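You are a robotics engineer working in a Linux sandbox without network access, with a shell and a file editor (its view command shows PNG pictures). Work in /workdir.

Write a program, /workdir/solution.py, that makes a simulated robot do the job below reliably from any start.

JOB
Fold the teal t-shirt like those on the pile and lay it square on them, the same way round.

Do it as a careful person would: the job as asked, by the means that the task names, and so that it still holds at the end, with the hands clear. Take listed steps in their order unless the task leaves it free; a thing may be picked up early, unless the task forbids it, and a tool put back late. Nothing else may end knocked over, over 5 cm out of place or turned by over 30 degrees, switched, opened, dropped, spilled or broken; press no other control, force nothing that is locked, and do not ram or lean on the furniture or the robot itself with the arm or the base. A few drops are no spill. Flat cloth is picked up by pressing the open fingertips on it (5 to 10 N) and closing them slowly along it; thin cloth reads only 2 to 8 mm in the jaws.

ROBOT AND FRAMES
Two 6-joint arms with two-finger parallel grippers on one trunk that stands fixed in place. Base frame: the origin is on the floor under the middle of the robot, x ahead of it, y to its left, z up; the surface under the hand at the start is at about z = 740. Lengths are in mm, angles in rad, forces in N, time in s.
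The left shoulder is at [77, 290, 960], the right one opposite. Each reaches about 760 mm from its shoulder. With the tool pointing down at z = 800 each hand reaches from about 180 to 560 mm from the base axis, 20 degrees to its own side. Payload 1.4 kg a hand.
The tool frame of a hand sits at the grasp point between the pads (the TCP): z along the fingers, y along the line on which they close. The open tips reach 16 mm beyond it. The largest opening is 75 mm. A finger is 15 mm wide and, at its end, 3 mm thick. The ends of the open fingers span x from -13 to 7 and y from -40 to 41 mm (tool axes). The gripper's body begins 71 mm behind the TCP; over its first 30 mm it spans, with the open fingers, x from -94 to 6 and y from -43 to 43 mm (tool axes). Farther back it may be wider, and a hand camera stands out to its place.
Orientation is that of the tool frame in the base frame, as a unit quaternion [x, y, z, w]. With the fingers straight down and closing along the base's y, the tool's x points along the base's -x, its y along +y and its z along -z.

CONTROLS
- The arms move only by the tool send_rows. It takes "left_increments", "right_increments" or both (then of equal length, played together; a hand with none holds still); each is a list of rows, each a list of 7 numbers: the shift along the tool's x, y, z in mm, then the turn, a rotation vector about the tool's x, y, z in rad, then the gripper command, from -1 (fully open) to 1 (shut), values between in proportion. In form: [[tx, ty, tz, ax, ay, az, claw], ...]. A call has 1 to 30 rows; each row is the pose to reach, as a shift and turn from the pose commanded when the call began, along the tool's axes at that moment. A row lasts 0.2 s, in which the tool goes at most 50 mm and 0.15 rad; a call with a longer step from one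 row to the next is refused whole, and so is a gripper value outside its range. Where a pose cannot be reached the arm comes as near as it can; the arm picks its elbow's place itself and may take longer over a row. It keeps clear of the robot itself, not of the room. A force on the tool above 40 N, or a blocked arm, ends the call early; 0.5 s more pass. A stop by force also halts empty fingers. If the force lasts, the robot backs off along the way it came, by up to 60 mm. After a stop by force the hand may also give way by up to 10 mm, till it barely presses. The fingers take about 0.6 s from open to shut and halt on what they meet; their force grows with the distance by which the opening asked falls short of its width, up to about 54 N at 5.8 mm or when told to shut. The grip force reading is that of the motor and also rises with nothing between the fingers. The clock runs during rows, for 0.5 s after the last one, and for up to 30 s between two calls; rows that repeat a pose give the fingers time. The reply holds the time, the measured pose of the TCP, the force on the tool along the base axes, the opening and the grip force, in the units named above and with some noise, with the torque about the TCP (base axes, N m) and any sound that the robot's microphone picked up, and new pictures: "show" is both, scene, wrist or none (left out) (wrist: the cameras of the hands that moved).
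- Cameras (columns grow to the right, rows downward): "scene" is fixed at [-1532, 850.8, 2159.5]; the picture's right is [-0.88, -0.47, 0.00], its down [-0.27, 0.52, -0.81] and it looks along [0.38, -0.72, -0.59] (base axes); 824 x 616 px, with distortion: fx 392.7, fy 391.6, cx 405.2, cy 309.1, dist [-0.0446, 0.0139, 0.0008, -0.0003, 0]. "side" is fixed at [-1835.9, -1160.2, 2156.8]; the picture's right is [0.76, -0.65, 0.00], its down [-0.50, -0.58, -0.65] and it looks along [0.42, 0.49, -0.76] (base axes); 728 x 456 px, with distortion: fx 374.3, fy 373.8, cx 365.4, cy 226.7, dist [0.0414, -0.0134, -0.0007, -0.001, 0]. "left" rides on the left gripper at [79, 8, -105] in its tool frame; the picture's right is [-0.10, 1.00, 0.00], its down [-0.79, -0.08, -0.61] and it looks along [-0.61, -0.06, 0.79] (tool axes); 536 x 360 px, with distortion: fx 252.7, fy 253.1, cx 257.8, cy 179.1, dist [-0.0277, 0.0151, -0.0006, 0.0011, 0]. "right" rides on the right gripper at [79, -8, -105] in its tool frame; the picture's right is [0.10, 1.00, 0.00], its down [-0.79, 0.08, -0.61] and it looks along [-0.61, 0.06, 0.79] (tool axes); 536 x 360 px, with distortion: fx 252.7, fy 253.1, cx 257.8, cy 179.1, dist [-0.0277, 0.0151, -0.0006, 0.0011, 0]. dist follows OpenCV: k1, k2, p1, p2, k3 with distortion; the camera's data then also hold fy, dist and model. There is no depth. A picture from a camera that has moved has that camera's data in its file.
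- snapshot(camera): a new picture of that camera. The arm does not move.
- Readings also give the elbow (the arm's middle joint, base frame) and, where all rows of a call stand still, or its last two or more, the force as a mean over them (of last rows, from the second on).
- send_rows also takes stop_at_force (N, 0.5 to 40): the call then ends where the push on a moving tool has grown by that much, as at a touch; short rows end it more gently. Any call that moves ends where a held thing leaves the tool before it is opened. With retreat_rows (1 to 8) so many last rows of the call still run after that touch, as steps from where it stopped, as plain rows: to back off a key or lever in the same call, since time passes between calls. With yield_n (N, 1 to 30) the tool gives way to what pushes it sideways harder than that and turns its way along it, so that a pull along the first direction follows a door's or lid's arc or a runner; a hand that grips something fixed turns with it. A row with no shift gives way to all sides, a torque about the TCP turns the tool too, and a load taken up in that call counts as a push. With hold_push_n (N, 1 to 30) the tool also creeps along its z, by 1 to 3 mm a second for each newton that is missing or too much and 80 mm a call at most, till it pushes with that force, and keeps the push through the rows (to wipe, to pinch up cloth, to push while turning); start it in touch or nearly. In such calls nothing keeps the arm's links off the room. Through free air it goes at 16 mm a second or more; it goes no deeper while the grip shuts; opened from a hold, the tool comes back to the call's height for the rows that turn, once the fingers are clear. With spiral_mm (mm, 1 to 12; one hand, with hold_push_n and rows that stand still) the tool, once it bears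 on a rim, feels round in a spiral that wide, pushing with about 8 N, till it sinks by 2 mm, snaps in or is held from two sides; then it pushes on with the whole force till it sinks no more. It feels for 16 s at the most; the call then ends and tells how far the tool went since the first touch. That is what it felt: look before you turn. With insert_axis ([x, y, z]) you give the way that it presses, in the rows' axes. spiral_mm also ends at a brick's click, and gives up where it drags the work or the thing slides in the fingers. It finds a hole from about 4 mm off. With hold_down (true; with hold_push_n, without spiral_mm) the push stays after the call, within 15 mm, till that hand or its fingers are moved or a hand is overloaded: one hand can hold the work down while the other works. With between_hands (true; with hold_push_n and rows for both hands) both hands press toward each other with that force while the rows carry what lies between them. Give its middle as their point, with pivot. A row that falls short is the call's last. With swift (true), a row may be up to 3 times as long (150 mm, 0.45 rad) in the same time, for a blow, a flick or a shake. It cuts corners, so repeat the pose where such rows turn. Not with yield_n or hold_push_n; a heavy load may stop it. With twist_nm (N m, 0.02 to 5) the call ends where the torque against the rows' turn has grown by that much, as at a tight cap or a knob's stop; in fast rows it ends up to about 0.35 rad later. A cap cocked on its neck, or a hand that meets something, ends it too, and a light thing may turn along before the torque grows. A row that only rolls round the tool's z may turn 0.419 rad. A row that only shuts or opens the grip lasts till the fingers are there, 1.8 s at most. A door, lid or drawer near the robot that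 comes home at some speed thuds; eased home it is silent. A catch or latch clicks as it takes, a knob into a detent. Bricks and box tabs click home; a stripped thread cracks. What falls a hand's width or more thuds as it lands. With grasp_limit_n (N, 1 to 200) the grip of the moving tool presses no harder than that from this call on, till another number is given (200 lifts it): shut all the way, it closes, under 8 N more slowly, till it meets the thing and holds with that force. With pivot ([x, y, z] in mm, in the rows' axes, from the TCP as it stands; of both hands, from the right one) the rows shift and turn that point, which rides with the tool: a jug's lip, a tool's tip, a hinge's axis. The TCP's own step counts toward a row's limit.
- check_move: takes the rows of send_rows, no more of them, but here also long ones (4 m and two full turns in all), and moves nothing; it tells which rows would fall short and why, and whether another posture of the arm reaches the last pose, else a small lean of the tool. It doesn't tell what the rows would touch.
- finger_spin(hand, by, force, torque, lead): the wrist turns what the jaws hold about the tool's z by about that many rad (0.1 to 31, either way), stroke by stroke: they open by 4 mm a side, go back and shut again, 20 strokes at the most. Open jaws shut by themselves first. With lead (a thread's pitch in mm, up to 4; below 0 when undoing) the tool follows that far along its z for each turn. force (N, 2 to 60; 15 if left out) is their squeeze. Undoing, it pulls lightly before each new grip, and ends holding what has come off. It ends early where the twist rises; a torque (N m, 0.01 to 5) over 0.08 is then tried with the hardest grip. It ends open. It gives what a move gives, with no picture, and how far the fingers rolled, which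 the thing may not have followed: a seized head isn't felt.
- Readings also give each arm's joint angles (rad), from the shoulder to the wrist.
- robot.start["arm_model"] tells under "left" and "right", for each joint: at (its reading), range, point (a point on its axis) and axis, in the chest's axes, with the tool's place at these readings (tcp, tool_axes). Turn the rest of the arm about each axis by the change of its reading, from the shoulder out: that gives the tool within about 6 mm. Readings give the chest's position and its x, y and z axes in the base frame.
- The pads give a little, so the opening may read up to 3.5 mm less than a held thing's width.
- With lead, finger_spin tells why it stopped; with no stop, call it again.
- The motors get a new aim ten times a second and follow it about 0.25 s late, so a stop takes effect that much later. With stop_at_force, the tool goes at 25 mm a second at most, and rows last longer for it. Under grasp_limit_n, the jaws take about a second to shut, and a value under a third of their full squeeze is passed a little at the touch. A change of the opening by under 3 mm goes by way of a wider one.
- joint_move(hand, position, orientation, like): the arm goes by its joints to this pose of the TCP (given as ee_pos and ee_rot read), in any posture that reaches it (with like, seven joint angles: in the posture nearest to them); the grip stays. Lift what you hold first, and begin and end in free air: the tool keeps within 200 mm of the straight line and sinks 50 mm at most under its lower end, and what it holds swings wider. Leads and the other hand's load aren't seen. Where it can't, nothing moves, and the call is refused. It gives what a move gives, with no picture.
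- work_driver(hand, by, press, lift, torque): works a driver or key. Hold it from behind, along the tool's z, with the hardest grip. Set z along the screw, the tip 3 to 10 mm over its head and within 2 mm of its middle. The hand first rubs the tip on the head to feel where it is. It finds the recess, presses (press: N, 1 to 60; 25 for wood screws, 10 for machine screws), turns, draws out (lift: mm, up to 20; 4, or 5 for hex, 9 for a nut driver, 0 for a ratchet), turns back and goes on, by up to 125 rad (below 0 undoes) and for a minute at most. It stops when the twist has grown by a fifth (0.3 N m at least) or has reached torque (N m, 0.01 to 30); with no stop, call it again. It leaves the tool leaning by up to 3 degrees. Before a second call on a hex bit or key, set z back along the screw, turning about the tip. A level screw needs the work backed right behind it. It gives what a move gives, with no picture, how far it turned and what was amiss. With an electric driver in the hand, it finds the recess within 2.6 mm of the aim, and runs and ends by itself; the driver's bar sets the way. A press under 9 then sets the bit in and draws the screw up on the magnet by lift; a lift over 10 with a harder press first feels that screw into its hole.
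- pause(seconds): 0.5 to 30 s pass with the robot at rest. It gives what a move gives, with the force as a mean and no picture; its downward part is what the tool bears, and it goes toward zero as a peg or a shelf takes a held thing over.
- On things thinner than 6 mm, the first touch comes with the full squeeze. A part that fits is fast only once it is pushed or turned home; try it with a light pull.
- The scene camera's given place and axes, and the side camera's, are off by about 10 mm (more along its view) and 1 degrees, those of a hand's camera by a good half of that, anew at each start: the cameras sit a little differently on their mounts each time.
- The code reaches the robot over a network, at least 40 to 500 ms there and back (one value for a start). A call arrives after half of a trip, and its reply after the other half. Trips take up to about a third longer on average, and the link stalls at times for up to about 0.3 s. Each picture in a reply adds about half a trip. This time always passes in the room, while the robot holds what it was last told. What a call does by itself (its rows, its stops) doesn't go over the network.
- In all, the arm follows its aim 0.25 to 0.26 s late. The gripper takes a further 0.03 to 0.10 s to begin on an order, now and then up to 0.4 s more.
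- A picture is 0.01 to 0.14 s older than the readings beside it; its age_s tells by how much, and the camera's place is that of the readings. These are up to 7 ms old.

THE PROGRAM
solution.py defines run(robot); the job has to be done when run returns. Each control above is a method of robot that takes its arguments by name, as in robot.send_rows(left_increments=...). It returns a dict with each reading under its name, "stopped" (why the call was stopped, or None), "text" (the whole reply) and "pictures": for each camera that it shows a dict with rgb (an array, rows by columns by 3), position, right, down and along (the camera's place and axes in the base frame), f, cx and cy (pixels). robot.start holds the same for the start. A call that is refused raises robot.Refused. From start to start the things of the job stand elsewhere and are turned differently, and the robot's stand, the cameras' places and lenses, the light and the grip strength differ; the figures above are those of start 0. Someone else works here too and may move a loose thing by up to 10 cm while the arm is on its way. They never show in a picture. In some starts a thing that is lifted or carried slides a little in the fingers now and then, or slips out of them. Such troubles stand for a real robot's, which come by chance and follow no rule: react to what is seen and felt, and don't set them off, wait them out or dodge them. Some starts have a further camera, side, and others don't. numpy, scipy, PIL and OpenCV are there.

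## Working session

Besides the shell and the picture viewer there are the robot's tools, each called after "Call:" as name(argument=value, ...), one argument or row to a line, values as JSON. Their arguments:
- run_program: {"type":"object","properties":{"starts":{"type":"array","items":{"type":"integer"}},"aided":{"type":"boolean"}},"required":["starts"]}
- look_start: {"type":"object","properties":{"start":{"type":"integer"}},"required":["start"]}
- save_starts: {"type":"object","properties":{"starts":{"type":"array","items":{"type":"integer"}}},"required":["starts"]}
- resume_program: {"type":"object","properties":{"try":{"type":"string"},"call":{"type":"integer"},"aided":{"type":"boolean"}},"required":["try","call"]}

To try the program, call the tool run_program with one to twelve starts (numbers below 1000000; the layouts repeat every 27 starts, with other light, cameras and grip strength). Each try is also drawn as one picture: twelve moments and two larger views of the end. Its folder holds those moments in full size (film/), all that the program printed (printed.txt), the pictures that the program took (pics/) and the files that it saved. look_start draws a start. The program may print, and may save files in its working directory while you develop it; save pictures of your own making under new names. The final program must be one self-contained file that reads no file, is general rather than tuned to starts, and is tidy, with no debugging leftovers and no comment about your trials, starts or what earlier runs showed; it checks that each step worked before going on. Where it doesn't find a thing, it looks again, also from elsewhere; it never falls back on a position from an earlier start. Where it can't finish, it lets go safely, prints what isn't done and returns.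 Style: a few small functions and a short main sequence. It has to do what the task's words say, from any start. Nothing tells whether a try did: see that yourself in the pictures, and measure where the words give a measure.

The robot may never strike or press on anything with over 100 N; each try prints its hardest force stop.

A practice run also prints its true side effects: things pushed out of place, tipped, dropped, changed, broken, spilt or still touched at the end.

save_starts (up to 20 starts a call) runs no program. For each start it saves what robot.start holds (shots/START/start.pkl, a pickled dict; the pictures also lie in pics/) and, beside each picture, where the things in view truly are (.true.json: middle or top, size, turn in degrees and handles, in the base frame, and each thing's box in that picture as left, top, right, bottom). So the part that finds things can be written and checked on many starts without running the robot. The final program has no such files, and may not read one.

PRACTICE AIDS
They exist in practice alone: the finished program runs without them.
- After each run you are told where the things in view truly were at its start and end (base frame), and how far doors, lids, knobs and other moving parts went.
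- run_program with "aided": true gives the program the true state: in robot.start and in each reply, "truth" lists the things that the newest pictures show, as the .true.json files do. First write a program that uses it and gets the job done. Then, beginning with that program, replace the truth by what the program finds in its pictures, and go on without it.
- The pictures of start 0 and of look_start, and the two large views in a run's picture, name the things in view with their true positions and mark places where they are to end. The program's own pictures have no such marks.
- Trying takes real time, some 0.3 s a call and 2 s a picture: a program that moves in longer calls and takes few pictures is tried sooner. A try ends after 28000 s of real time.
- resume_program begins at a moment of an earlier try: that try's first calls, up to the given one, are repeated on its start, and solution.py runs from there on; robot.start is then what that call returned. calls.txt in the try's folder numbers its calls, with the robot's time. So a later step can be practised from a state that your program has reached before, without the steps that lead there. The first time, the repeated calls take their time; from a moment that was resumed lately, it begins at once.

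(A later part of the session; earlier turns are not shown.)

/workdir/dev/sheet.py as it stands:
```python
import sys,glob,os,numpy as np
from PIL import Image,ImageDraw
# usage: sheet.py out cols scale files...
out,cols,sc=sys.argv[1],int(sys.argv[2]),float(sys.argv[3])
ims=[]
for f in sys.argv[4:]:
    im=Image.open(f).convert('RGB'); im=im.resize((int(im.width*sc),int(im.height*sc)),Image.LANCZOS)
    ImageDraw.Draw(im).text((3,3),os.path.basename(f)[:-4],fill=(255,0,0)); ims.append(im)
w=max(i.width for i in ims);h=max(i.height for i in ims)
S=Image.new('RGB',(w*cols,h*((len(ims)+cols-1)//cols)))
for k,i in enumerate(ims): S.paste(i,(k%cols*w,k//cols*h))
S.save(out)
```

```bash
cd /workdir && for k in 0 3 12 13 15 18 19 20 21 22 23 24; do echo "=== $k"; grep -A2 '^< press' runs/021_start$k/log.txt | grep -v '^--' | paste - - - | sed 's/  */ /g' | cut -c1-260; done
```

```text
=== 0
< press {'l': 6.6, 'r': 2.0}	[7] send_rows t=23.8 real 26 l:[632.3, 143.6, 763.4] F[-5.0, 0.8, 1.9] w19.9 r:[608.1, -93.3, 768.4] F[-4.2, 0.1, 1.0] w20.1	 draw_out l aim [625. 142.3 733.4] err [ 8.1 -6.9 14.8] r aim [594.9 -95.8 738. ] err [5.1 3.6 9.4]
< press {'l': 5.4}	[15] send_rows t=40.7 real 32 l:[255.1, -69.1, 759.2] F[2.5, -4.4, 3.2] w3.1	 take_edge l aim [247.6 -57.1 734.6] err [-2.2 -7.7 8.2]
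< press {'r': 6.8}	[22] send_rows t=51.9 real 46 r:[545.8, -187.1, 758.7] F[-5.1, -1.8, 1.6] w3.3	 take_edge r aim [ 529.2 -181.9 733.2] err [ 2.5 -3.1 7.7]
< press {'r': 2.0}	[33] send_rows t=79.5 real 25 r:[253.3, 130.6, 763.9] F[1.7, 4.3, 2.2] w0.1	 take_edge r aim [241.6 107.9 738. ] err [-1.5 12.1 8.3]
< press {'r': 5.1}	[46] send_rows t=103.9 real 24 r:[252.6, 127.9, 763.9] F[2.0, 4.0, 2.7] w0.2	 take_edge r aim [240.4 103.8 734.9] err [-1.5 13.8 10.6]
< press {'r': 2.0}	[58] send_rows t=127.4 real 24 r:[252.2, 120.4, 763.8] F[1.7, 3.3, 2.5] w0.1	 take_edge r aim [240.4 97.7 738. ] err [-1.4 11.5 7.7]
< press {'r': 5.8}	[71] send_rows t=152.3 real 25 r:[250.3, 118.7, 764.0] F[0.8, 3.8, 3.9] w2.6	 take_edge r aim [238.4 93. 734.2] err [-1.9 14.6 11.7]
< press {'l': 6.9}	[78] send_rows t=163.3 real 17 l:[543.1, 218.4, 758.5] F[-5.0, 2.1, 3.1] w2.8	 take_edge l aim [536.6 208.3 733.1] err [1.5 3. 9.3]
< press {'l': 2.0, 'r': 2.0}	[89] send_rows t=188.1 real 18 l:[258.7, 35.5, 761.4] F[-3.8, 2.6, 7.8] w5.3 r:[265.7, -69.8, 764.8] F[-4.0, -2.6, 12.2] w4.8	 take_edge l aim [252.1 44.9 738. ] err [-3.8 -9.8 6.5] r aim [249.8 -81.4 738. ] err [-0.1 8.5 8.5] apar
< press {'r': 7.4}	[102] send_rows t=218.0 real 28 r:[483.7, 7.1, 767.3] F[-2.8, -2.8, 3.4] w4.9	 take_edge r aim [467.8 -5.6 732.6] err [ 6.5 6.4 14.7]
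=== 3
< press {'l': 8.7}	[10] send_rows t=27.4 real 39 l:[302.0, -46.5, 760.9] F[2.3, -4.6, 6.3] w3.4	 take_edge l aim [299.7 -40.8 731.3] err [ -2. -11.4 15.8]
< press {'r': 2.0}	[16] send_rows t=38.8 real 41 r:[608.8, -104.7, 757.7] F[-4.8, -3.1, 1.9] w1.8	 take_edge r aim [608.8 -95.9 738. ] err [ 5. -1.4 10.2]
< press {'r': 2.0}	[27] send_rows t=68.4 real 23 r:[245.4, 121.5, 761.3] F[0.1, 4.3, 3.5] w2.2	 take_edge r aim [238.9 110.7 738. ] err [ 1.2 13.3 10.4]
< press {'l': 2.0}	[33] send_rows t=78.3 real 25 l:[534.5, 231.8, 757.1] F[-3.6, 2.4, 1.8] w2.0	 take_edge l aim [541. 218. 738.] err [-0.7 4.6 7.9]
< press {'l': 2.0, 'r': 2.0}	[44] send_rows t=104.1 real 29 l:[250.9, 47.0, 756.9] F[-3.7, 3.3, 10.9] w4.8 r:[258.7, -69.9, 758.9] F[-4.2, -3.8, 12.0] w5.1	 take_edge l aim [248.9 47.7 738. ] err [-3. -9.2 8.5] r aim [254.8 -69.8 738. ] err [-2.6 5. 8.3] apart
< press {'r': 2.0}	[56] send_rows t=133.9 real 28 r:[469.3, -3.7, 762.0] F[-3.1, -1.4, 3.6] w6.9	 take_edge r aim [465.9 -4.3 738. ] err [ 3.5 3.1 11.4]
=== 12
< press {'l': 2.0, 'r': 2.0}	[6] send_rows t=21.5 real 23 l:[557.9, 239.6, 759.6] F[-5.7, 0.3, 1.4] w20.4 r:[634.8, 11.5, 767.7] F[-5.3, -1.4, 1.7] w19.6	 draw_out l aim [555.8 238. 738. ] err [-0.8 0.7 6.4] r aim [631.2 10.2 738. ] err [ 4.4 8.6 14.6]
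< press {'l': 2.0}	[13] send_rows t=39.6 real 33 l:[317.1, -133.1, 764.7] F[2.2, -3.4, 3.0] w0.0	 take_edge l aim [ 304.4 -119.8 738. ] err [ 4.1 -11.8 9.4]
< press {'l': 2.0}	[25] send_rows t=66.0 real 36 l:[315.3, -135.2, 765.0] F[1.9, -3.5, 1.7] w0.2	 take_edge l aim [ 303.9 -121.7 738. ] err [ 3.5 -13.8 10.3]
< press {'l': 2.0}	[37] send_rows t=92.3 real 26 l:[316.0, -136.3, 765.3] F[1.4, -4.4, 2.3] w0.1	 take_edge l aim [ 302.7 -121.4 738. ] err [ 5.9 -14.8 9.7]
< press {'l': 2.0}	[49] send_rows t=118.3 real 31 l:[312.6, -131.7, 765.2] F[1.6, -3.8, 2.1] w0.0	 take_edge l aim [ 299.7 -117. 738. ] err [ 5. -14.6 10.5]
=== 13
< press {'l': 2.0, 'r': 10.1}	[8] send_rows t=24.9 real 26 l:[595.8, 202.4, 758.9] F[-5.4, 0.4, 2.8] w20.0 r:[641.5, -37.9, 768.9] F[-3.4, -0.7, 3.3] w20.7	 draw_out l aim [590. 201.7 738. ] err [ 5.1 -3.8 9.6] r aim [626.9 -35.4 729.9] err [10.7 8.9 20.1]
< press {'l': 2.0}	[15] send_rows t=42.1 real 35 l:[305.6, -117.8, 760.7] F[1.5, -3.7, 2.6] w0.1	 take_edge l aim [ 292.1 -104.5 738. ] err [ 3.8 -12.2 10.9]
< press {'l': 2.0}	[27] send_rows t=66.6 real 32 l:[304.5, -113.2, 760.6] F[2.5, -2.8, 3.0] w0.1	 take_edge l aim [289.3 -98.9 738. ] err [ 4.6 -13.9 10.5]
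< press {'l': 2.0}	[39] send_rows t=91.8 real 30 l:[296.9, -106.0, 760.6] F[2.1, -2.6, 2.5] w0.3	 take_edge l aim [283.9 -91.2 738. ] err [ 1.9 -13.8 10.5]
< press {'l': 2.0}	[51] send_rows t=116.5 real 30 l:[297.3, -102.9, 760.6] F[1.0, -2.5, 2.6] w0.0	 take_edge l aim [284.7 -87.8 738. ] err [ 1.9 -13.8 10.4]
=== 15
< press {'l': 9.1, 'r': 10.3}	[8] send_rows t=23.5 real 17 l:[616.0, 146.1, 752.6] F[-4.9, 1.1, 4.0] w20.3 r:[603.7, -99.1, 760.4] F[-5.5, -1.0, 3.5] w20.1	 draw_out l aim [622.7 140.9 730.9] err [ 9.5 -3.3 18.7] r aim [599.7 -98. 729.7] err [ 8.3 7.3 18.9]
< press {'l': 2.0}	[15] send_rows t=39.9 real 31 l:[260.2, -83.6, 762.2] F[1.0, -4.3, 3.8] w2.0	 take_edge l aim [262. -82.2 738. ] err [ -2. -10.8 11.5]
< press {'r': 2.0}	[21] send_rows t=49.6 real 60 r:[545.2, -196.5, 758.7] F[-4.6, -2.0, 1.5] w2.9	 take_edge r aim [ 543.1 -187.1 738. ] err [ 2.6 -3. 6.3]
< press {'r': 2.0}	[32] send_rows t=77.3 real 27 r:[249.3, 123.8, 763.0] F[1.7, 2.9, 3.3] w0.0	 take_edge r aim [245.9 115. 738. ] err [-1.9 11.8 9.3]
< press {'r': 2.0}	[44] send_rows t=101.0 real 23 r:[253.2, 121.7, 762.8] F[1.0, 4.5, 3.6] w0.0	 take_edge r aim [246.6 111.7 738. ] err [ 1.7 14. 9.2]
< press {'r': 2.0}	[56] send_rows t=124.3 real 27 r:[249.1, 118.4, 762.7] F[1.5, 3.7, 2.6] w0.1	 take_edge r aim [244.6 109.5 738. ] err [-1.1 12.5 9.1]
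< press {'r': 2.0}	[68] send_rows t=147.7 real 21 r:[250.0, 115.6, 762.6] F[1.6, 3.9, 3.4] w0.0	 take_edge r aim [244.9 105.6 738. ] err [-0. 13.7 9.2]
=== 18
< press {'l': 9.2, 'r': 6.3}	[8] send_rows t=25.9 real 53 l:[626.5, 157.8, 766.7] F[-5.5, 0.4, 2.1] w20.2 r:[629.0, -68.5, 768.5] F[-5.7, -2.2, 3.7] w20.1	 draw_out l aim [611. 158.4 730.8] err [ 7.7 -5.3 14. ] r aim [614.9 -81.5 733.7] err [ 9.2 8.7 17. ]
< press {'l': 2.0}	[15] send_rows t=42.4 real 31 l:[279.9, -117.1, 763.6] F[2.9, -4.9, 3.8] w0.0	 take_edge l aim [267.2 -99.5 738. ] err [ -0.5 -10.9 8. ]
< press {'l': 2.0}	[27] send_rows t=66.3 real 68 l:[279.0, -116.2, 764.0] F[1.1, -3.1, 2.3] w4.0	 take_edge l aim [265.2 -99. 738. ] err [ 0.8 -10.3 8.8]
< press {'r': 2.0}	[33] send_rows t=76.4 real 53 r:[586.2, -179.5, 761.4] F[-4.3, -0.8, 2.3] w1.9	 take_edge r aim [ 570.2 -179.6 738. ] err [ 4.5 -1.9 7.6]
< press {'r': 2.0}	[44] send_rows t=105.0 real 27 r:[249.9, 144.1, 763.2] F[2.0, 4.2, 4.3] w0.0	 take_edge r aim [242.7 118.3 738. ] err [-2.4 12.7 10.2]
< press {'r': 2.0}	[56] send_rows t=129.4 real 25 r:[254.3, 140.7, 763.3] F[1.3, 4.3, 3.1] w0.1	 take_edge r aim [244.5 114.9 738. ] err [-0.1 12.9 10. ]
< press {'r': 2.0}	[68] send_rows t=153.4 real 15 r:[253.6, 140.0, 763.3] F[1.8, 4.1, 2.8] w0.0	 take_edge r aim [243.8 113.4 738. ] err [ 0.2 13.5 10.2]
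< press {'r': 2.0}	[80] send_rows t=177.5 real 19 r:[251.6, 138.4, 763.0] F[0.4, 4.9, 3.4] w0.0	 take_edge r aim [242.8 112. 738. ] err [-1.2 12.9 9.7]
=== 19
< press {'l': 2.0, 'r': 6.3}	[7] send_rows t=24.9 real 22 l:[567.5, 287.5, 763.5] F[-4.1, 0.1, -0.2] w19.9 r:[633.6, 61.0, 761.1] F[-5.2, -1.8, 2.6] w20.1	 draw_out l aim [550. 289.6 738. ] err [ 0.9 -0.7 3.1] r aim [630.9 63.7 733.7] err [ 7. 10.9 22.5]
< press {'l': 2.0}	[14] send_rows t=41.8 real 39 l:[316.9, -94.3, 763.3] F[2.7, -3.0, 2.5] w3.1	 take_edge l aim [299.4 -72.3 738. ] err [ 3.8 -9.6 6.7]
< press {'r': 2.0}	[20] send_rows t=52.8 real 55 r:[627.9, -51.2, 758.2] F[-3.6, -2.4, 1.3] w1.8	 take_edge r aim [626.5 -36.8 738. ] err [ 5.7 -3.3 11. ]
< press {'r': 5.9}	[32] send_rows t=83.2 real 23 r:[247.0, 126.5, 761.3] F[2.2, 4.6, 3.8] w2.0	 take_edge r aim [239.5 111.5 734.1] err [-2.1 16.1 12.9]
< press {'l': 12.2}	[40] send_rows t=94.8 real 30 l:[549.2, 209.2, 757.9] F[-4.3, 0.9, 3.9] w2.3	 take_edge l aim [529.5 208.6 727.8] err [ 2.3 2.4 10.5]
< press {'l': 2.0, 'r': 2.0}	[61] send_rows t=140.2 real 20 l:[245.5, 26.2, 769.3] F[-3.9, 2.2, 7.3] w5.5 r:[256.7, -78.3, 758.9] F[-3.8, -1.2, 11.0] w3.5	 take_edge l aim [232.1 41.8 738. ] err [ 1.3 -10.8 10.2] r aim [251.6 -82.2 738. ] err [-2.3 9.8 7.6] ap
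=== 20
< press {'l': 2.0}	[8] send_rows t=25.8 real 26 l:[255.7, -6.0, 762.2] F[1.6, -5.7, 7.1] w2.0	 take_edge l aim [244.7 7.3 738. ] err [ -2.8 -10.9 14. ]
< press {'r': 5.4}	[15] send_rows t=36.9 real 32 r:[506.5, -160.4, 758.4] F[-4.3, -0.8, 2.8] w2.1	 take_edge r aim [ 490.8 -157.3 734.6] err [ 0.1 -2.8 6.4]
< press {'r': 2.0}	[26] send_rows t=65.3 real 31 r:[264.3, 151.8, 765.9] F[2.1, 3.4, 3.0] w2.7	 take_edge r aim [251.3 129.2 738. ] err [ 2.4 12.8 9.2]
< press {'l': 2.0}	[32] send_rows t=74.9 real 27 l:[566.1, 223.7, 756.8] F[-5.0, 2.3, 2.7] w2.0	 take_edge l aim [563.6 207.4 738. ] err [0. 5.4 9.2]
< press {'l': 2.0, 'r': 2.0}	[43] send_rows t=100.6 real 39 l:[271.3, 44.9, 760.8] F[-4.5, 3.6, 13.1] w4.8 r:[261.0, -59.7, 765.5] F[-3.8, -3.5, 10.5] w3.2	 take_edge l aim [255.7 51.2 738. ] err [ 1.2 -11.5 12.2] r aim [245. -74.2 738. ] err [ 1.9 10. 8.5] ap
< press {'r': 5.5}	[56] send_rows t=129.9 real 30 r:[481.8, 8.1, 766.6] F[-2.6, -1.0, 3.9] w6.7	 take_edge r aim [466.1 -6.2 734.5] err [ 5.3 5.8 15. ]
=== 21
< press {'l': 9.5, 'r': 10.4}	[8] send_rows t=27.3 real 23 l:[612.8, 125.5, 763.1] F[-5.4, 0.5, 3.4] w20.2 r:[646.7, -109.9, 773.6] F[-4.9, -1.1, 3.5] w20.0	 draw_out l aim [599.3 128.8 730.5] err [ 9.6 -5.1 17.8] r aim [ 622.9 -110. 729.6] err [10.2 3.9 18.8]
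=== 22
< press {'l': 2.0, 'r': 6.0}	[7] send_rows t=23.2 real 41 l:[625.2, 155.7, 764.6] F[-5.3, 0.7, 1.0] w19.8 r:[615.8, -92.2, 763.5] F[-5.7, -1.0, 2.2] w20.2	 draw_out l aim [617.6 153.1 738. ] err [ 3.5 -4.4 8.1] r aim [607.7 -86.6 734. ] err [ 6.2 5.9 14.1]
< press {'l': 2.0}	[14] send_rows t=39.8 real 34 l:[264.6, -107.7, 764.8] F[1.3, -3.9, 3.7] w2.8	 take_edge l aim [254.4 -89. 738. ] err [ -1.4 -14.3 9.5]
< press {'r': 2.0}	[20] send_rows t=50.0 real 40 r:[560.4, -191.0, 760.4] F[-3.2, -1.8, 1.9] w2.8	 take_edge r aim [ 553. -180.1 738. ] err [ 3. -1.1 6.3]
< press {'r': 2.0}	[31] send_rows t=78.0 real 25 r:[260.0, 139.8, 767.7] F[1.5, 4.2, 2.4] w0.2	 take_edge r aim [248.4 126.5 738. ] err [ 0. 13.2 11.1]
< press {'r': 2.0}	[43] send_rows t=102.3 real 26 r:[261.9, 135.5, 767.3] F[0.6, 3.4, 2.9] w0.2	 take_edge r aim [249.9 121.3 738. ] err [ 0.7 14.5 11. ]
< press {'r': 2.0}	[55] send_rows t=126.7 real 24 r:[259.6, 129.9, 767.2] F[0.5, 3.0, 3.6] w0.0	 take_edge r aim [248.1 116.8 738. ] err [ 0.3 13.2 11.3]
< press {'r': 2.0}	[67] send_rows t=151.1 real 25 r:[259.9, 129.6, 767.2] F[1.1, 4.5, 3.3] w0.0	 take_edge r aim [247.8 115.9 738. ] err [ 0.8 13.9 10.9]
=== 23
< press {'l': 2.0, 'r': 19.5}	[11] send_rows t=28.1 real 19 l:[578.8, 278.8, 755.8] F[-4.6, -0.3, 3.6] w20.0 r:[640.8, 37.6, 766.6] F[-4.9, -1.6, 3.7] w19.8	 draw_out l aim [587.7 269.9 738. ] err [ 4.4 1.9 12.6] r aim [627.6 33.2 720.5] err [14.2 16.3 33.5]
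< press {'l': 2.0}	[18] send_rows t=45.4 real 33 l:[319.2, -48.1, 761.6] F[2.4, -4.2, 6.1] w3.0	 take_edge l aim [313.3 -45.5 738. ] err [ 3.3 -10.6 11.9]
< press {'r': 2.0}	[24] send_rows t=56.7 real 36 r:[616.8, -62.7, 762.9] F[-3.7, -1.6, 1.1] w1.9	 take_edge r aim [608.6 -53.9 738. ] err [5.1 0.3 8.1]
< press {'r': 2.0}	[35] send_rows t=85.5 real 19 r:[224.7, 117.8, 765.4] F[0.8, 4.2, 3.8] w0.0	 take_edge r aim [214.8 101.1 738. ] err [-1.6 12.2 9.3]
< press {'r': 7.6}	[48] send_rows t=110.2 real 19 r:[225.6, 112.5, 764.8] F[1.2, 3.6, 4.4] w0.0	 take_edge r aim [216.5 95.9 732.4] err [-3.1 12. 15.2]
< press {'r': 2.0}	[60] send_rows t=133.9 real 24 r:[225.6, 114.8, 765.3] F[1.6, 3.2, 3.1] w0.0	 take_edge r aim [215.3 97.7 738. ] err [-0.9 12.9 9.8]
< press {'r': 6.0}	[73] send_rows t=158.6 real 22 r:[225.5, 114.3, 765.0] F[1.7, 3.6, 4.8] w0.1	 take_edge r aim [215.9 96.9 734. ] err [-2.6 11.8 12.9]
=== 24
< press {'l': 2.0}	[8] send_rows t=27.3 real 25 l:[281.2, 46.5, 760.5] F[1.5, -4.2, 5.2] w1.7	 take_edge l aim [273.3 51.5 738. ] err [-0.1 -8.3 8.5]
< press {'r': 12.6}	[16] send_rows t=41.6 real 32 r:[562.3, -66.0, 765.5] F[-4.1, -3.1, 3.4] w2.4	 take_edge r aim [547.4 -73. 727.4] err [ 3.6 -2.1 9. ]
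```

```bash
cd /workdir && grep -n -A42 '^def press' runs/018_start0/solution.py | head -80; grep -n -A48 '^def fold_side' runs/018_start0/solution.py; sed -n 1,70p runs/018_start0/log.txt | cut -c1-240
```

```text
507:def press(arms, poses, force=7.0):
508-    """Lowers the fingertips till they bear on the table; returns how deep each hand is aimed."""
509-    depth = {hand: 2.0 for hand in poses}
510-    for _ in range(6):
511-        arms.move({h: [raised(poses[h], -depth[h])] for h in poses}, step=14, rest=1)
512-        lacking = {h: force - arms.push(h) for h in poses if force - arms.push(h) > 2}
513-        if not lacking:
514-            return depth
515-        for hand in lacking:
516-            depth[hand] += min(lacking[hand] + 1, 7)
517-    raise Trouble("the fingers did not find the table")
518-
519-
520-def take_edge(arms, grips, frame, outline, span=45.0, bite=36.0, height=3.0):
521-    """Pinches the cloth across its edge: one finger comes down beside it, the other on it.
522-
523-    `grips` gives each hand's pose at the edge and the way into the cloth. Returns by how much
524-    each hand found the edge shifted."""
525-    shift = {hand: 0.0 for hand in grips}
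526-
527-    def at(hand, gap, inside):
528-        pose, inward = grips[hand]
529-        slope = abs(pose.axes[2, 1])
530-        way = inward * np.sqrt(1 - slope ** 2) + slope * UP
531-        return Pose(pose.tip + shift[hand] + inside * inward + gap / 2 * way, pose.axes, gap)
532-
533-    views = arms.move({h: [raised(at(h, span, -9), 40 + height)] for h in grips}, rest=2, look=True)
534-    shift.update({v.hand: edge_shift(v, frame, outline, grips[v.hand][0].tip, height) for v in views})
535-    arms.move({h: [raised(at(h, span, -9), 20)] for h in grips})
536-    depth = press(arms, {h: at(h, span, -9) for h in grips})
537-    arms.move({h: [raised(at(h, 0, bite), -depth[h])] for h in grips}, rows=6, rest=1)
538-    check_grips(arms, grips)
539-    return shift
540-
541-
542-def check_grips(arms, hands):
543-    if not all(arms.holds(hand) for hand in hands):
544-        raise Trouble("the cloth is not in the fingers")
545-
546-
547-def draw_out(arms, shirt):
548-    """Slides the shirt away from the trunk by its shoulders, to make room at the hem."""
549-    way = np.array([WORK_X + 4 - shirt.x, 0, 0])
559:def fold_side(arms, shirt, goal, near, line):
560-    """Draws the shirt to `goal` and folds the side of the hand `near` in, `line` mm from its middle.
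561-
562-    That hand takes the cuff; the other reaches across for the hem's corner."""
563-    far, side = arms.other(near), near.sign
564-    along = {near: 330, far: 28 + max(0, 208 - shirt.at(28, side * 150)[0])}
565-    edge = {near: 254.5, far: 166}
566-    shift = {near: 0.0, far: 0.0}
567-
568-    def at(hand, frame, across, height, lean=0.0, roll=0.0):
569-        tip = frame.at(along[hand], side * across, height) + shift[hand]
570-        back = np.interp(tip[0], [205, 255], [-16, -9]) if hand is far else 0
571-        return hand.reaching(tip, tilted(frame.yaw, back, side * lean, side * roll), 0)
572-
573-    def swung(hand, frame, angle):
574-        radius, share = edge[hand] - 30 - line, angle / 180
575-        across, height = line + radius * heading(angle)[0], 8 + 0.8 * radius * heading(angle)[1] + 10 * share
576-        return at(hand, frame, across, height, *((36, 0) if hand is far else (-14 * share, 10 - 35 * share)))
577-
578-    hem, cuff = at(far, shirt, edge[far], 0, -6), at(near, shirt, edge[near], 0, -6, 10)
579-    arms.move({near: [Pose(np.array([430, side * 400, 920.0]), pointing(0), 45)],
580-               far: [Pose(np.array([310, hem.tip[1] - side * 70, 820.0]), hem.axes, 45)]})
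581-    shift.update(take_edge(arms, {far: (hem, heading(shirt.yaw - side * 90))}, shirt, SHIRT))
582-    arms.move({far: [raised(far.pose, 18), at(far, shirt, edge[far] - 38, 14, 36)]})
583-    arms.move({near: [raised(cuff, 150, 45)]})
584-    shift.update(take_edge(arms, {near: (cuff, heading(shirt.yaw - side * 80))}, shirt, SHIRT))
585-    partway = Frame(*(0.7 * np.array(shirt) + 0.3 * np.array(goal)))
586-    arms.move({h: [swung(h, shirt, 12), swung(h, partway, 26), swung(h, goal, 26)] for h in along}, step=20)
587-    check_grips(arms, along)
588-    arms.move({h: [swung(h, goal, a) for a in (50, 70, 90, 110, 125, 140, 155, 170, 180)] for h in along}, step=25)
589-    check_grips(arms, along)
590-    arms.move({h: [raised(h.pose, 3, 24)] for h in along}, rows=3)
591-    arms.move({near: [raised(near.pose, 45), Pose(goal.at(290, side * 150, 150), pointing(0, 15), OPEN)],
592-               far: [far.pose._replace(tip=far.pose.tip - 50 * far.pose.axes[:, 2]),
593-                     Pose(np.array([320, -side * 170, 860.0]), pointing(0), OPEN)]})
594-
595-
596-def fold_in_half(arms, strip, width, hem):
597-    """Takes the hem in both hands and lays it just short of the collar."""
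598-    def at(hand, along, height):
599-        return hand.reaching(strip.at(along, hand.sign * 62, height),
600-                             tilted(strip.yaw, 0, -hand.sign * 28, -hand.sign * 90), 0)
601-
602-    def swung(hand, angle):
603-        radius = (418 - hem) / 2 - 30
604-        return at(hand, hem + 30 + radius * (1 - heading(angle)[0]),
605-                  10 + 0.75 * radius * heading(angle)[1] + 24 * angle / 180)
606-
607-    grips = {h: (at(h, hem, 0), heading(strip.yaw)) for h in arms.hands}
start is (np.float64(0.001150497512437811), 0)
{}
> survey
[1] send_rows t=2.0 real 6 l:[328.7, 191.2, 950.7] F[1.3, -0.3, 0.7] w75.0 r:[327.7, -111.3, 946.7] F[-1.4, -0.1, -0.6] w74.9
       survey l aim [330. 190. 935.] err [-1.1  1.1 -0.2] r aim [ 330. -110.  935.] err [-2.4 -1.5 -4.2]
[2] send_rows t=4.8 real 7 l:[388.7, 280.3, 950.2] F[-3.2, 0.1, -0.4] w75.0 r:[389.3, -200.6, 951.3] F[-2.3, 0.0, -1.4] w74.9
       survey l aim [390. 280. 935.] err [-1.3  0.5 -0.9] r aim [ 390. -200.  935.] err [-0.9 -0.6  0.2]
[3] send_rows t=7.6 real 6 l:[419.6, 312.7, 951.5] F[-2.3, -0.6, -1.1] w75.0 r:[418.2, -233.4, 946.5] F[3.7, 1.1, 0.3] w74.9
       survey l aim [420. 310. 935.] err [-0.4 -0.3  0.8] r aim [ 420. -230.  935.] err [-2.2 -0.8 -4.5]
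< survey [192.2  71.6  -7.2]
    truth {'centre': [437.0, 44.0, 742.0], 'corners': [[523.0, -219.0, 743.0], [579.0, 282.0, 743.0], [225.0, 235.0, 742.0], [189.0, -96.0, 742.0]], 'top_z': 749.0}
> draw_out
[4] send_rows t=19.6 real 11 l:[584.4, 150.1, 777.4] F[-0.6, 0.1, 0.7] w19.9 r:[565.0, -98.7, 782.4] F[-1.2, -1.3, 0.7] w20.1
       draw_out l aim [589.2 142.6 762. ] err [-7.5  2.  -1.3] r aim [559.2 -95.5 762. ] err [-4.6 -3.3  0.5]
> press
[5] send_rows t=20.8 real 16 l:[591.0, 148.2, 761.8] F[-2.0, 0.4, 4.2] w19.9 r:[569.4, -96.9, 764.9] F[-1.3, 0.6, 7.6] w20.1
       press l aim [589.2 142.6 738. ] err [-0.3  0.1  7.4] r aim [559.2 -95.5 738. ] err [-0.9 -1.8  6.3]
[6] send_rows t=21.8 real 22 l:[591.0, 148.3, 761.4] F[-1.5, 1.1, 4.7] w19.9 r:[569.4, -96.8, 764.9] F[-1.3, -0.9, 6.9] w20.1
       press l aim [589.2 142.6 734.2] err [ 0.2 -0.1 11.3] r aim [559.2 -95.5 738. ] err [-0.9 -1.8  6.3]
[7] send_rows t=22.8 real 26 l:[592.3, 148.0, 761.5] F[-2.4, 0.9, 5.8] w19.9 r:[569.4, -96.8, 764.9] F[-1.3, -1.5, 6.3] w20.1
       press l aim [589.2 142.6 730.9] err [ 0.8 -1.4 14.4] r aim [559.2 -95.5 738. ] err [-1.3 -0.8  6.3]
< press {'l': 9.1, 'r': 2.0}
[8] send_rows t=24.7 real 44 l:[637.2, 144.0, 762.9] F[-2.6, 1.0, 2.4] w19.9 r:[610.4, -91.3, 766.9] F[-5.7, -1.5, 0.7] w20.1
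       draw_out l aim [629.  142.6 730.9] err [ 8.2 -5.8 16.2] r aim [599.  -95.5 738. ] err [2.7 5.6 8.2]
[9] send_rows t=26.2 real 32 l:[631.4, 147.4, 815.4] F[1.7, -0.8, -1.6] w19.9 r:[606.1, -96.5, 822.1] F[0.1, 0.0, -0.7] w20.1
       draw_out l aim [628.8 142.7 800. ] err [ 2.7 -3.2 -0.8] r aim [598.9 -95.5 800. ] err [-0.2  1.1  1.3]
< draw_out [228.   71.6  -7.2]
> find_flat
[10] send_rows t=30.5 real 11 l:[437.7, 222.4, 946.2] F[2.2, -0.8, 0.9] w75.1 r:[474.4, -132.8, 944.6] F[4.0, 1.0, 1.0] w75.0
       overview l aim [428.4 222.8 930. ] err [-0.8  0.6 -0.9] r aim [ 464.1 -134.5  930. ] err [-1.6 -0.5 -5.5]
    fit fit_outline ['[232.6  81.1  -9.9]', 'miss[ 1.5 10.6 20.8]']
< find_flat [232.6  81.1  -9.9]
    truth {'centre': [478.0, 46.0, 742.0], 'corners': [[562.0, -213.0, 742.0], [628.0, 274.0, 741.0], [273.0, 243.0, 742.0], [226.0, -87.0, 742.0]], 'top_z': 747.0}
> fold_side
[11] send_rows t=34.8 real 6 l:[319.9, -21.8, 834.8] F[-3.2, 3.0, 0.0] w45.0 r:[442.7, -407.4, 940.1] F[-1.6, 0.5, -0.6] w44.9
       fold_side r aim [ 430. -400.  920.] err [-0.3 -2.   1.1] l aim [310.  -17.3 820. ] err [-0.4 -0.5 -0.9]
> take_edge
[12] send_rows t=36.6 real 4 l:[241.0, -78.3, 800.6] F[-1.0, 1.0, 1.3] w45.0
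       take_edge l aim [233.9 -74.1 785.3] err [-3.   1.4 -0.8]
    fit edge_shift ['[10.2 -2.1]', 'miss[0.6 1.2 3.1]']
[13] send_rows t=37.5 real 2 l:[250.8, -78.9, 775.5] F[-2.5, 3.7, -0.6] w45.0
       take_edge l aim [244.2 -76.2 762.3] err [-3.   2.5 -2.2]
> press
[14] send_rows t=38.7 real 7 l:[253.1, -79.9, 759.4] F[-0.4, -0.7, 5.9] w45.2
       press l aim [244.2 -76.2 740.3] err [-0.8  1.1  4.2]
< press {'l': 2.0}
[15] send_rows t=40.8 real 41 l:[256.1, -64.1, 759.4] F[3.0, -4.8, 3.6] w2.4
       take_edge l aim [248.1 -53.9 738. ] err [-2.7 -4.8  5.7]
< take_edge {'l': '[10.2 -2.1  0. ]'}
[16] send_rows t=43.0 real 56 l:[256.4, -39.7, 764.8] F[1.7, -0.7, -0.7] w2.4
       fold_side l aim [248.4 -51.9 754. ] err [-5.9  6.9 -3.1]
[17] send_rows t=45.0 real 50 r:[529.2, -230.0, 904.6] F[-3.7, -0.5, -1.9] w44.9
       fold_side r aim [ 513.9 -226.4  890. ] err [ 3.3  0.2 -3.4]
> take_edge
[18] send_rows t=46.9 real 40 r:[533.9, -217.0, 804.3] F[-0.2, -0.2, 0.9] w44.9
       take_edge r aim [ 518.4 -213.9  785.3] err [1.2 0.4 1.3]
    fit edge_shift ['[-0.4 12.1]', 'miss[  0.8 101.9 118.5]']
[19] send_rows t=47.8 real 26 r:[532.1, -205.8, 781.0] F[-0.8, 0.1, 0.0] w44.9
       take_edge r aim [ 518.1 -201.8  762.3] err [-0.9 -1.3  0.9]
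> press
[20] send_rows t=49.0 real 29 r:[532.0, -205.1, 758.5] F[0.1, -0.5, 4.6] w44.9
       press r aim [ 518.1 -201.8  740.3] err [-1.5 -0.3  1. ]
[21] send_rows t=50.0 real 22 r:[532.1, -205.0, 758.3] F[0.8, -0.1, 5.6] w44.9
       press r aim [ 518.1 -201.8  736.9] err [-1.6 -0.4  3.8]
< press {'r': 5.4}
[22] send_rows t=52.1 real 46 r:[543.8, -185.5, 758.8] F[-4.1, -0.3, 1.2] w2.9
       take_edge r aim [ 525.8 -180.5  734.6] err [ 3.4 -2.4  6.5]
< take_edge {'r': '[-0.4 12.1  0. ]'}
[23] send_rows t=54.7 real 65 l:[281.5, -149.5, 782.1] F[-2.0, 1.4, 0.6] w2.4 r:[568.3, -226.0, 805.3] F[4.7, 0.8, -0.7] w2.7
       fold_side r aim [ 561.6 -223.6  797.3] err [ -5.    0.  -10.4] l aim [ 270.2 -158.3  766.3] err [0.2 2.2 1.2]
```

```bash
cd /workdir && for k in 0 108 27 54 81 13 18 19 21 24 26 3; do echo "=== $k"; grep -A2 '^< press' runs/018_start$k/log.txt | grep -v '^--' | paste - - - | sed 's/  */ /g' | grep -E 'take_edge . aim \[ ?(2|3)[0-9][0-9]' | grep -v "'l'.*'r'" | cut -c1-260; done; grep -h edge_shift runs/021_start{0,15,18,22,23}/log.txt | head -50
```

```text
=== 0
< press {'l': 2.0}	[15] send_rows t=40.8 real 41 l:[256.1, -64.1, 759.4] F[3.0, -4.8, 3.6] w2.4	 take_edge l aim [248.1 -53.9 738. ] err [-2.7 -4.8 5.7]
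< press {'r': 2.0}	[32] send_rows t=78.1 real 36 r:[266.0, 140.6, 764.2] F[1.4, 3.9, 2.1] w2.7	 take_edge r aim [252.6 118.4 738. ] err [-0.2 11.6 8.6]
=== 108
< press {'l': 10.5}	[16] send_rows t=40.6 real 40 l:[255.1, -70.0, 758.6] F[1.9, -4.3, 6.0] w3.0	 take_edge l aim [247.1 -57.1 729.5] err [ -2.4 -10.1 13. ]
< press {'r': 2.0}	[34] send_rows t=79.9 real 39 r:[261.5, 139.9, 764.0] F[1.5, 4.2, 3.2] w2.4	 take_edge r aim [249.6 119.4 738. ] err [-0.9 11.3 6.8]
=== 27
< press {'l': 9.2}	[15] send_rows t=44.5 real 43 l:[257.6, -75.8, 759.1] F[1.0, -4.8, 4.3] w1.9	 take_edge l aim [248.3 -61.9 730.8] err [-1.8 -9.8 12.4]
< press {'r': 5.2}	[32] send_rows t=86.0 real 43 r:[260.4, 136.9, 762.7] F[1.9, 4.3, 5.4] w3.2	 take_edge r aim [248.4 115.2 734.8] err [-3.4 10.2 14. ]
=== 54
< press {'l': 10.1}	[16] send_rows t=45.1 real 47 l:[257.3, -70.5, 758.9] F[2.3, -5.2, 5.5] w2.0	 take_edge l aim [248.1 -57.3 729.9] err [-2.2 -9.8 14.1]
< press {'r': 2.0}	[34] send_rows t=89.0 real 47 r:[259.7, 141.4, 763.9] F[1.3, 5.0, 4.5] w4.8	 take_edge r aim [251.5 116.9 738. ] err [-4.5 12.4 9.3]
=== 81
< press {'l': 9.8}	[17] send_rows t=41.7 real 45 l:[255.4, -69.8, 758.8] F[1.3, -3.4, 5.1] w2.4	 take_edge l aim [246.1 -56.7 730.2] err [-1.9 -9.8 13.6]
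< press {'r': 2.0}	[34] send_rows t=79.5 real 38 r:[268.6, 141.7, 764.2] F[1.3, 4.3, 2.7] w4.6	 take_edge r aim [259.6 119.4 738. ] err [-2.2 12.3 7.9]
=== 13
< press {'l': 2.0}	[15] send_rows t=40.3 real 51 l:[307.1, -120.5, 761.7] F[2.6, -4.0, 3.2] w2.5	 take_edge l aim [ 292.9 -105.8 738. ] err [ 3.3 -15.1 10.6]
< press {'r': 2.0}	[31] send_rows t=77.4 real 33 r:[261.4, 131.5, 765.8] F[1.8, 5.3, 3.8] w2.1	 take_edge r aim [251. 114.1 738. ] err [-4. 11.8 9.4]
=== 18
< press {'l': 5.8}	[15] send_rows t=41.4 real 50 l:[279.4, -118.7, 762.8] F[1.3, -3.8, 3.7] w2.7	 take_edge l aim [ 267.4 -102.8 734.2] err [-1.4 -9.3 11.4]
< press {'r': 6.4}	[33] send_rows t=80.3 real 33 r:[252.5, 131.9, 760.5] F[1.5, 4.7, 4.7] w2.9	 take_edge r aim [246.9 106.9 733.6] err [-3.5 10.8 14. ]
=== 19
< press {'l': 10.2}	[18] send_rows t=43.0 real 46 l:[328.9, -107.1, 760.9] F[3.5, -2.0, 4.3] w2.4	 take_edge l aim [309.9 -83.1 729.8] err [ 5.7 -10.5 12.9]
< press {'r': 10.3}	[37] send_rows t=85.2 real 38 r:[278.6, 119.9, 760.6] F[2.4, 3.7, 5.5] w2.5	 take_edge r aim [271. 109.2 729.7] err [-0.7 11.5 16.9]
=== 21
< press {'r': 2.0}	[14] send_rows t=42.1 real 55 r:[260.3, 124.9, 761.0] F[2.1, 5.9, 4.1] w2.4	 take_edge r aim [243.7 102. 738. ] err [-3.7 6.7 8.7]
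< press {'l': 2.0}	[31] send_rows t=83.1 real 56 l:[276.2, -136.9, 766.1] F[2.3, -4.9, 4.6] w2.9	 take_edge l aim [ 271.2 -120.1 738. ] err [-4.8 -9.3 12.2]
=== 24
< press {'l': 2.0}	[8] send_rows t=25.6 real 39 l:[281.6, 48.4, 760.5] F[1.5, -4.0, 4.8] w2.2	 take_edge l aim [273.1 51.3 738. ] err [-0.4 -7. 7.9]
=== 26
< press {'l': 2.0}	[8] send_rows t=24.3 real 38 l:[261.0, 76.9, 759.2] F[0.1, -3.5, 5.3] w2.1	 take_edge l aim [256.3 85.8 738. ] err [-2.4 -5.6 8.3]
=== 3
< press {'l': 2.0}	[8] send_rows t=25.6 real 45 l:[303.4, -44.1, 762.2] F[1.7, -4.3, 3.9] w1.7	 take_edge l aim [301.6 -40.1 738. ] err [-0. -8.8 10.2]
< press {'r': 5.6}	[25] send_rows t=65.8 real 39 r:[249.6, 124.8, 761.4] F[2.0, 4.3, 5.3] w3.0	 take_edge r aim [245.3 113.9 734.4] err [-1.8 12.5 12.4]
    fit edge_shift ['[10.6 -2.2]', 'miss[0.6 1.  5.3]']
    fit edge_shift ['[ 3.2 12.2]', 'miss[ 0.2 84.1 86. ]']
    fit edge_shift ['[-1.3  1.7]', 'miss[0.4 1.2 1.7]']
    fit edge_shift ['[-1.1 -4.3]', 'miss[1.3 3.1 4.5]']
    fit edge_shift ['[-1.5 -9.2]', 'miss[1.5 3.4 5.1]']
    fit edge_shift ['[-2.1 -8.3]', 'miss[ 1.2  3.7 25.2]']
    fit edge_shift ['[-8.8  6.9]', 'miss[1.1 2.  4.4]']
    fit edge_shift ['[0.1 0. ]', 'miss[0.4 1.2 1.8]']
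    fit edge_shift ['[-7.8 -2.4]', 'miss[0.4 1.4 3.9]']
    fit edge_shift ['[-3.6 -0.1]', 'miss[1.5 3.1 8.1]']
    fit edge_shift ['[ 18.1 -10.5]', 'miss[0.5 1.1 9.1]']
    fit edge_shift ['[3.6 9.3]', 'miss[0.1 0.3 4.7]']
    fit edge_shift ['[-4.   0.8]', 'miss[0.2 0.7 2. ]']
    fit edge_shift ['[-1.8 -7.6]', 'miss[1.1 2.3 5.8]']
    fit edge_shift ['[-3.5 -9.6]', 'miss[1.1 2.3 5.8]']
    fit edge_shift ['[ -1.4 -11.8]', 'miss[1.  2.3 6.7]']
    fit edge_shift ['[ 7.6 -2.2]', 'miss[0.7 1.2 3.8]']
    fit edge_shift ['[3.7 6.1]', 'miss[0.5 1.7 3. ]']
    fit edge_shift ['[-2.6  3.3]', 'miss[0.7 1.1 1.8]']
    fit edge_shift ['[6.2 3.3]', 'miss[0.1 1.5 3.1]']
    fit edge_shift ['[ 8.9 -2.6]', 'miss[1.  2.7 6.4]']
    fit edge_shift ['[ 7.3 -4.1]', 'miss[0.7 2.  5.8]']
    fit edge_shift ['[ 7.9 -1.6]', 'miss[0.9 2.7 4.3]']
    fit edge_shift ['[ 4.4 -3.3]', 'miss[0.6 1.2 2.2]']
    fit edge_shift ['[ 0.2 12. ]', 'miss[0.2 0.4 6. ]']
    fit edge_shift ['[4.5 5.5]', 'miss[0.1 1.2 2.7]']
    fit edge_shift ['[7.  0.1]', 'miss[1.1 2.6 5.5]']
    fit edge_shift ['[ 5.3 -3.3]', 'miss[1.2 2.8 5.8]']
    fit edge_shift ['[ 5.3 -1.8]', 'miss[1.2 3.  4.7]']
    fit edge_shift ['[26.   0.6]', 'miss[ 0.7  1.3 13. ]']
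    fit edge_shift ['[ 1.5 18. ]', 'miss[0.2 0.5 9. ]']
    fit edge_shift ['[-12.1 -16.3]', 'miss[0.8 3.2 8.1]']
    fit edge_shift ['[ -5.8 -16.6]', 'miss[0.9 2.3 8.3]']
    fit edge_shift ['[ -8.4 -18. ]', 'miss[1.1 3.4 9. ]']
    fit edge_shift ['[ -6.3 -16.1]', 'miss[1.  2.7 8. ]']
```

```bash
cd /workdir && ls runs/021_start22/*.png | tr '\n' ' '; python3 dev/sheet.py dev/s.png 3 1 runs/021_start22/v{09,13,15,16}_*.png runs/021_start12/v{09,12}_*.png
```

```text
runs/021_start22/film.png runs/021_start22/v01_survey_l.png runs/021_start22/v02_survey_r.png runs/021_start22/v03_survey_l.png runs/021_start22/v04_survey_r.png runs/021_start22/v05_survey_l.png runs/021_start22/v06_survey_r.png runs/021_start22/v07_locate_l.png runs/021_start22/v08_locate_r.png runs/021_start22/v09_take_edge_l.png runs/021_start22/v10_take_edge_r.png runs/021_start22/v11_locate_l.png runs/021_start22/v12_locate_r.png runs/021_start22/v13_take_edge_r.png runs/021_start22/v14_locate_l.png runs/021_start22/v15_locate_r.png runs/021_start22/v16_take_edge_r.png runs/021_start22/v17_locate_l.png runs/021_start22/v18_locate_r.png runs/021_start22/v19_take_edge_r.png runs/021_start22/v20_locate_l.png runs/021_start22/v21_locate_r.png runs/021_start22/v22_take_edge_r.png 
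```

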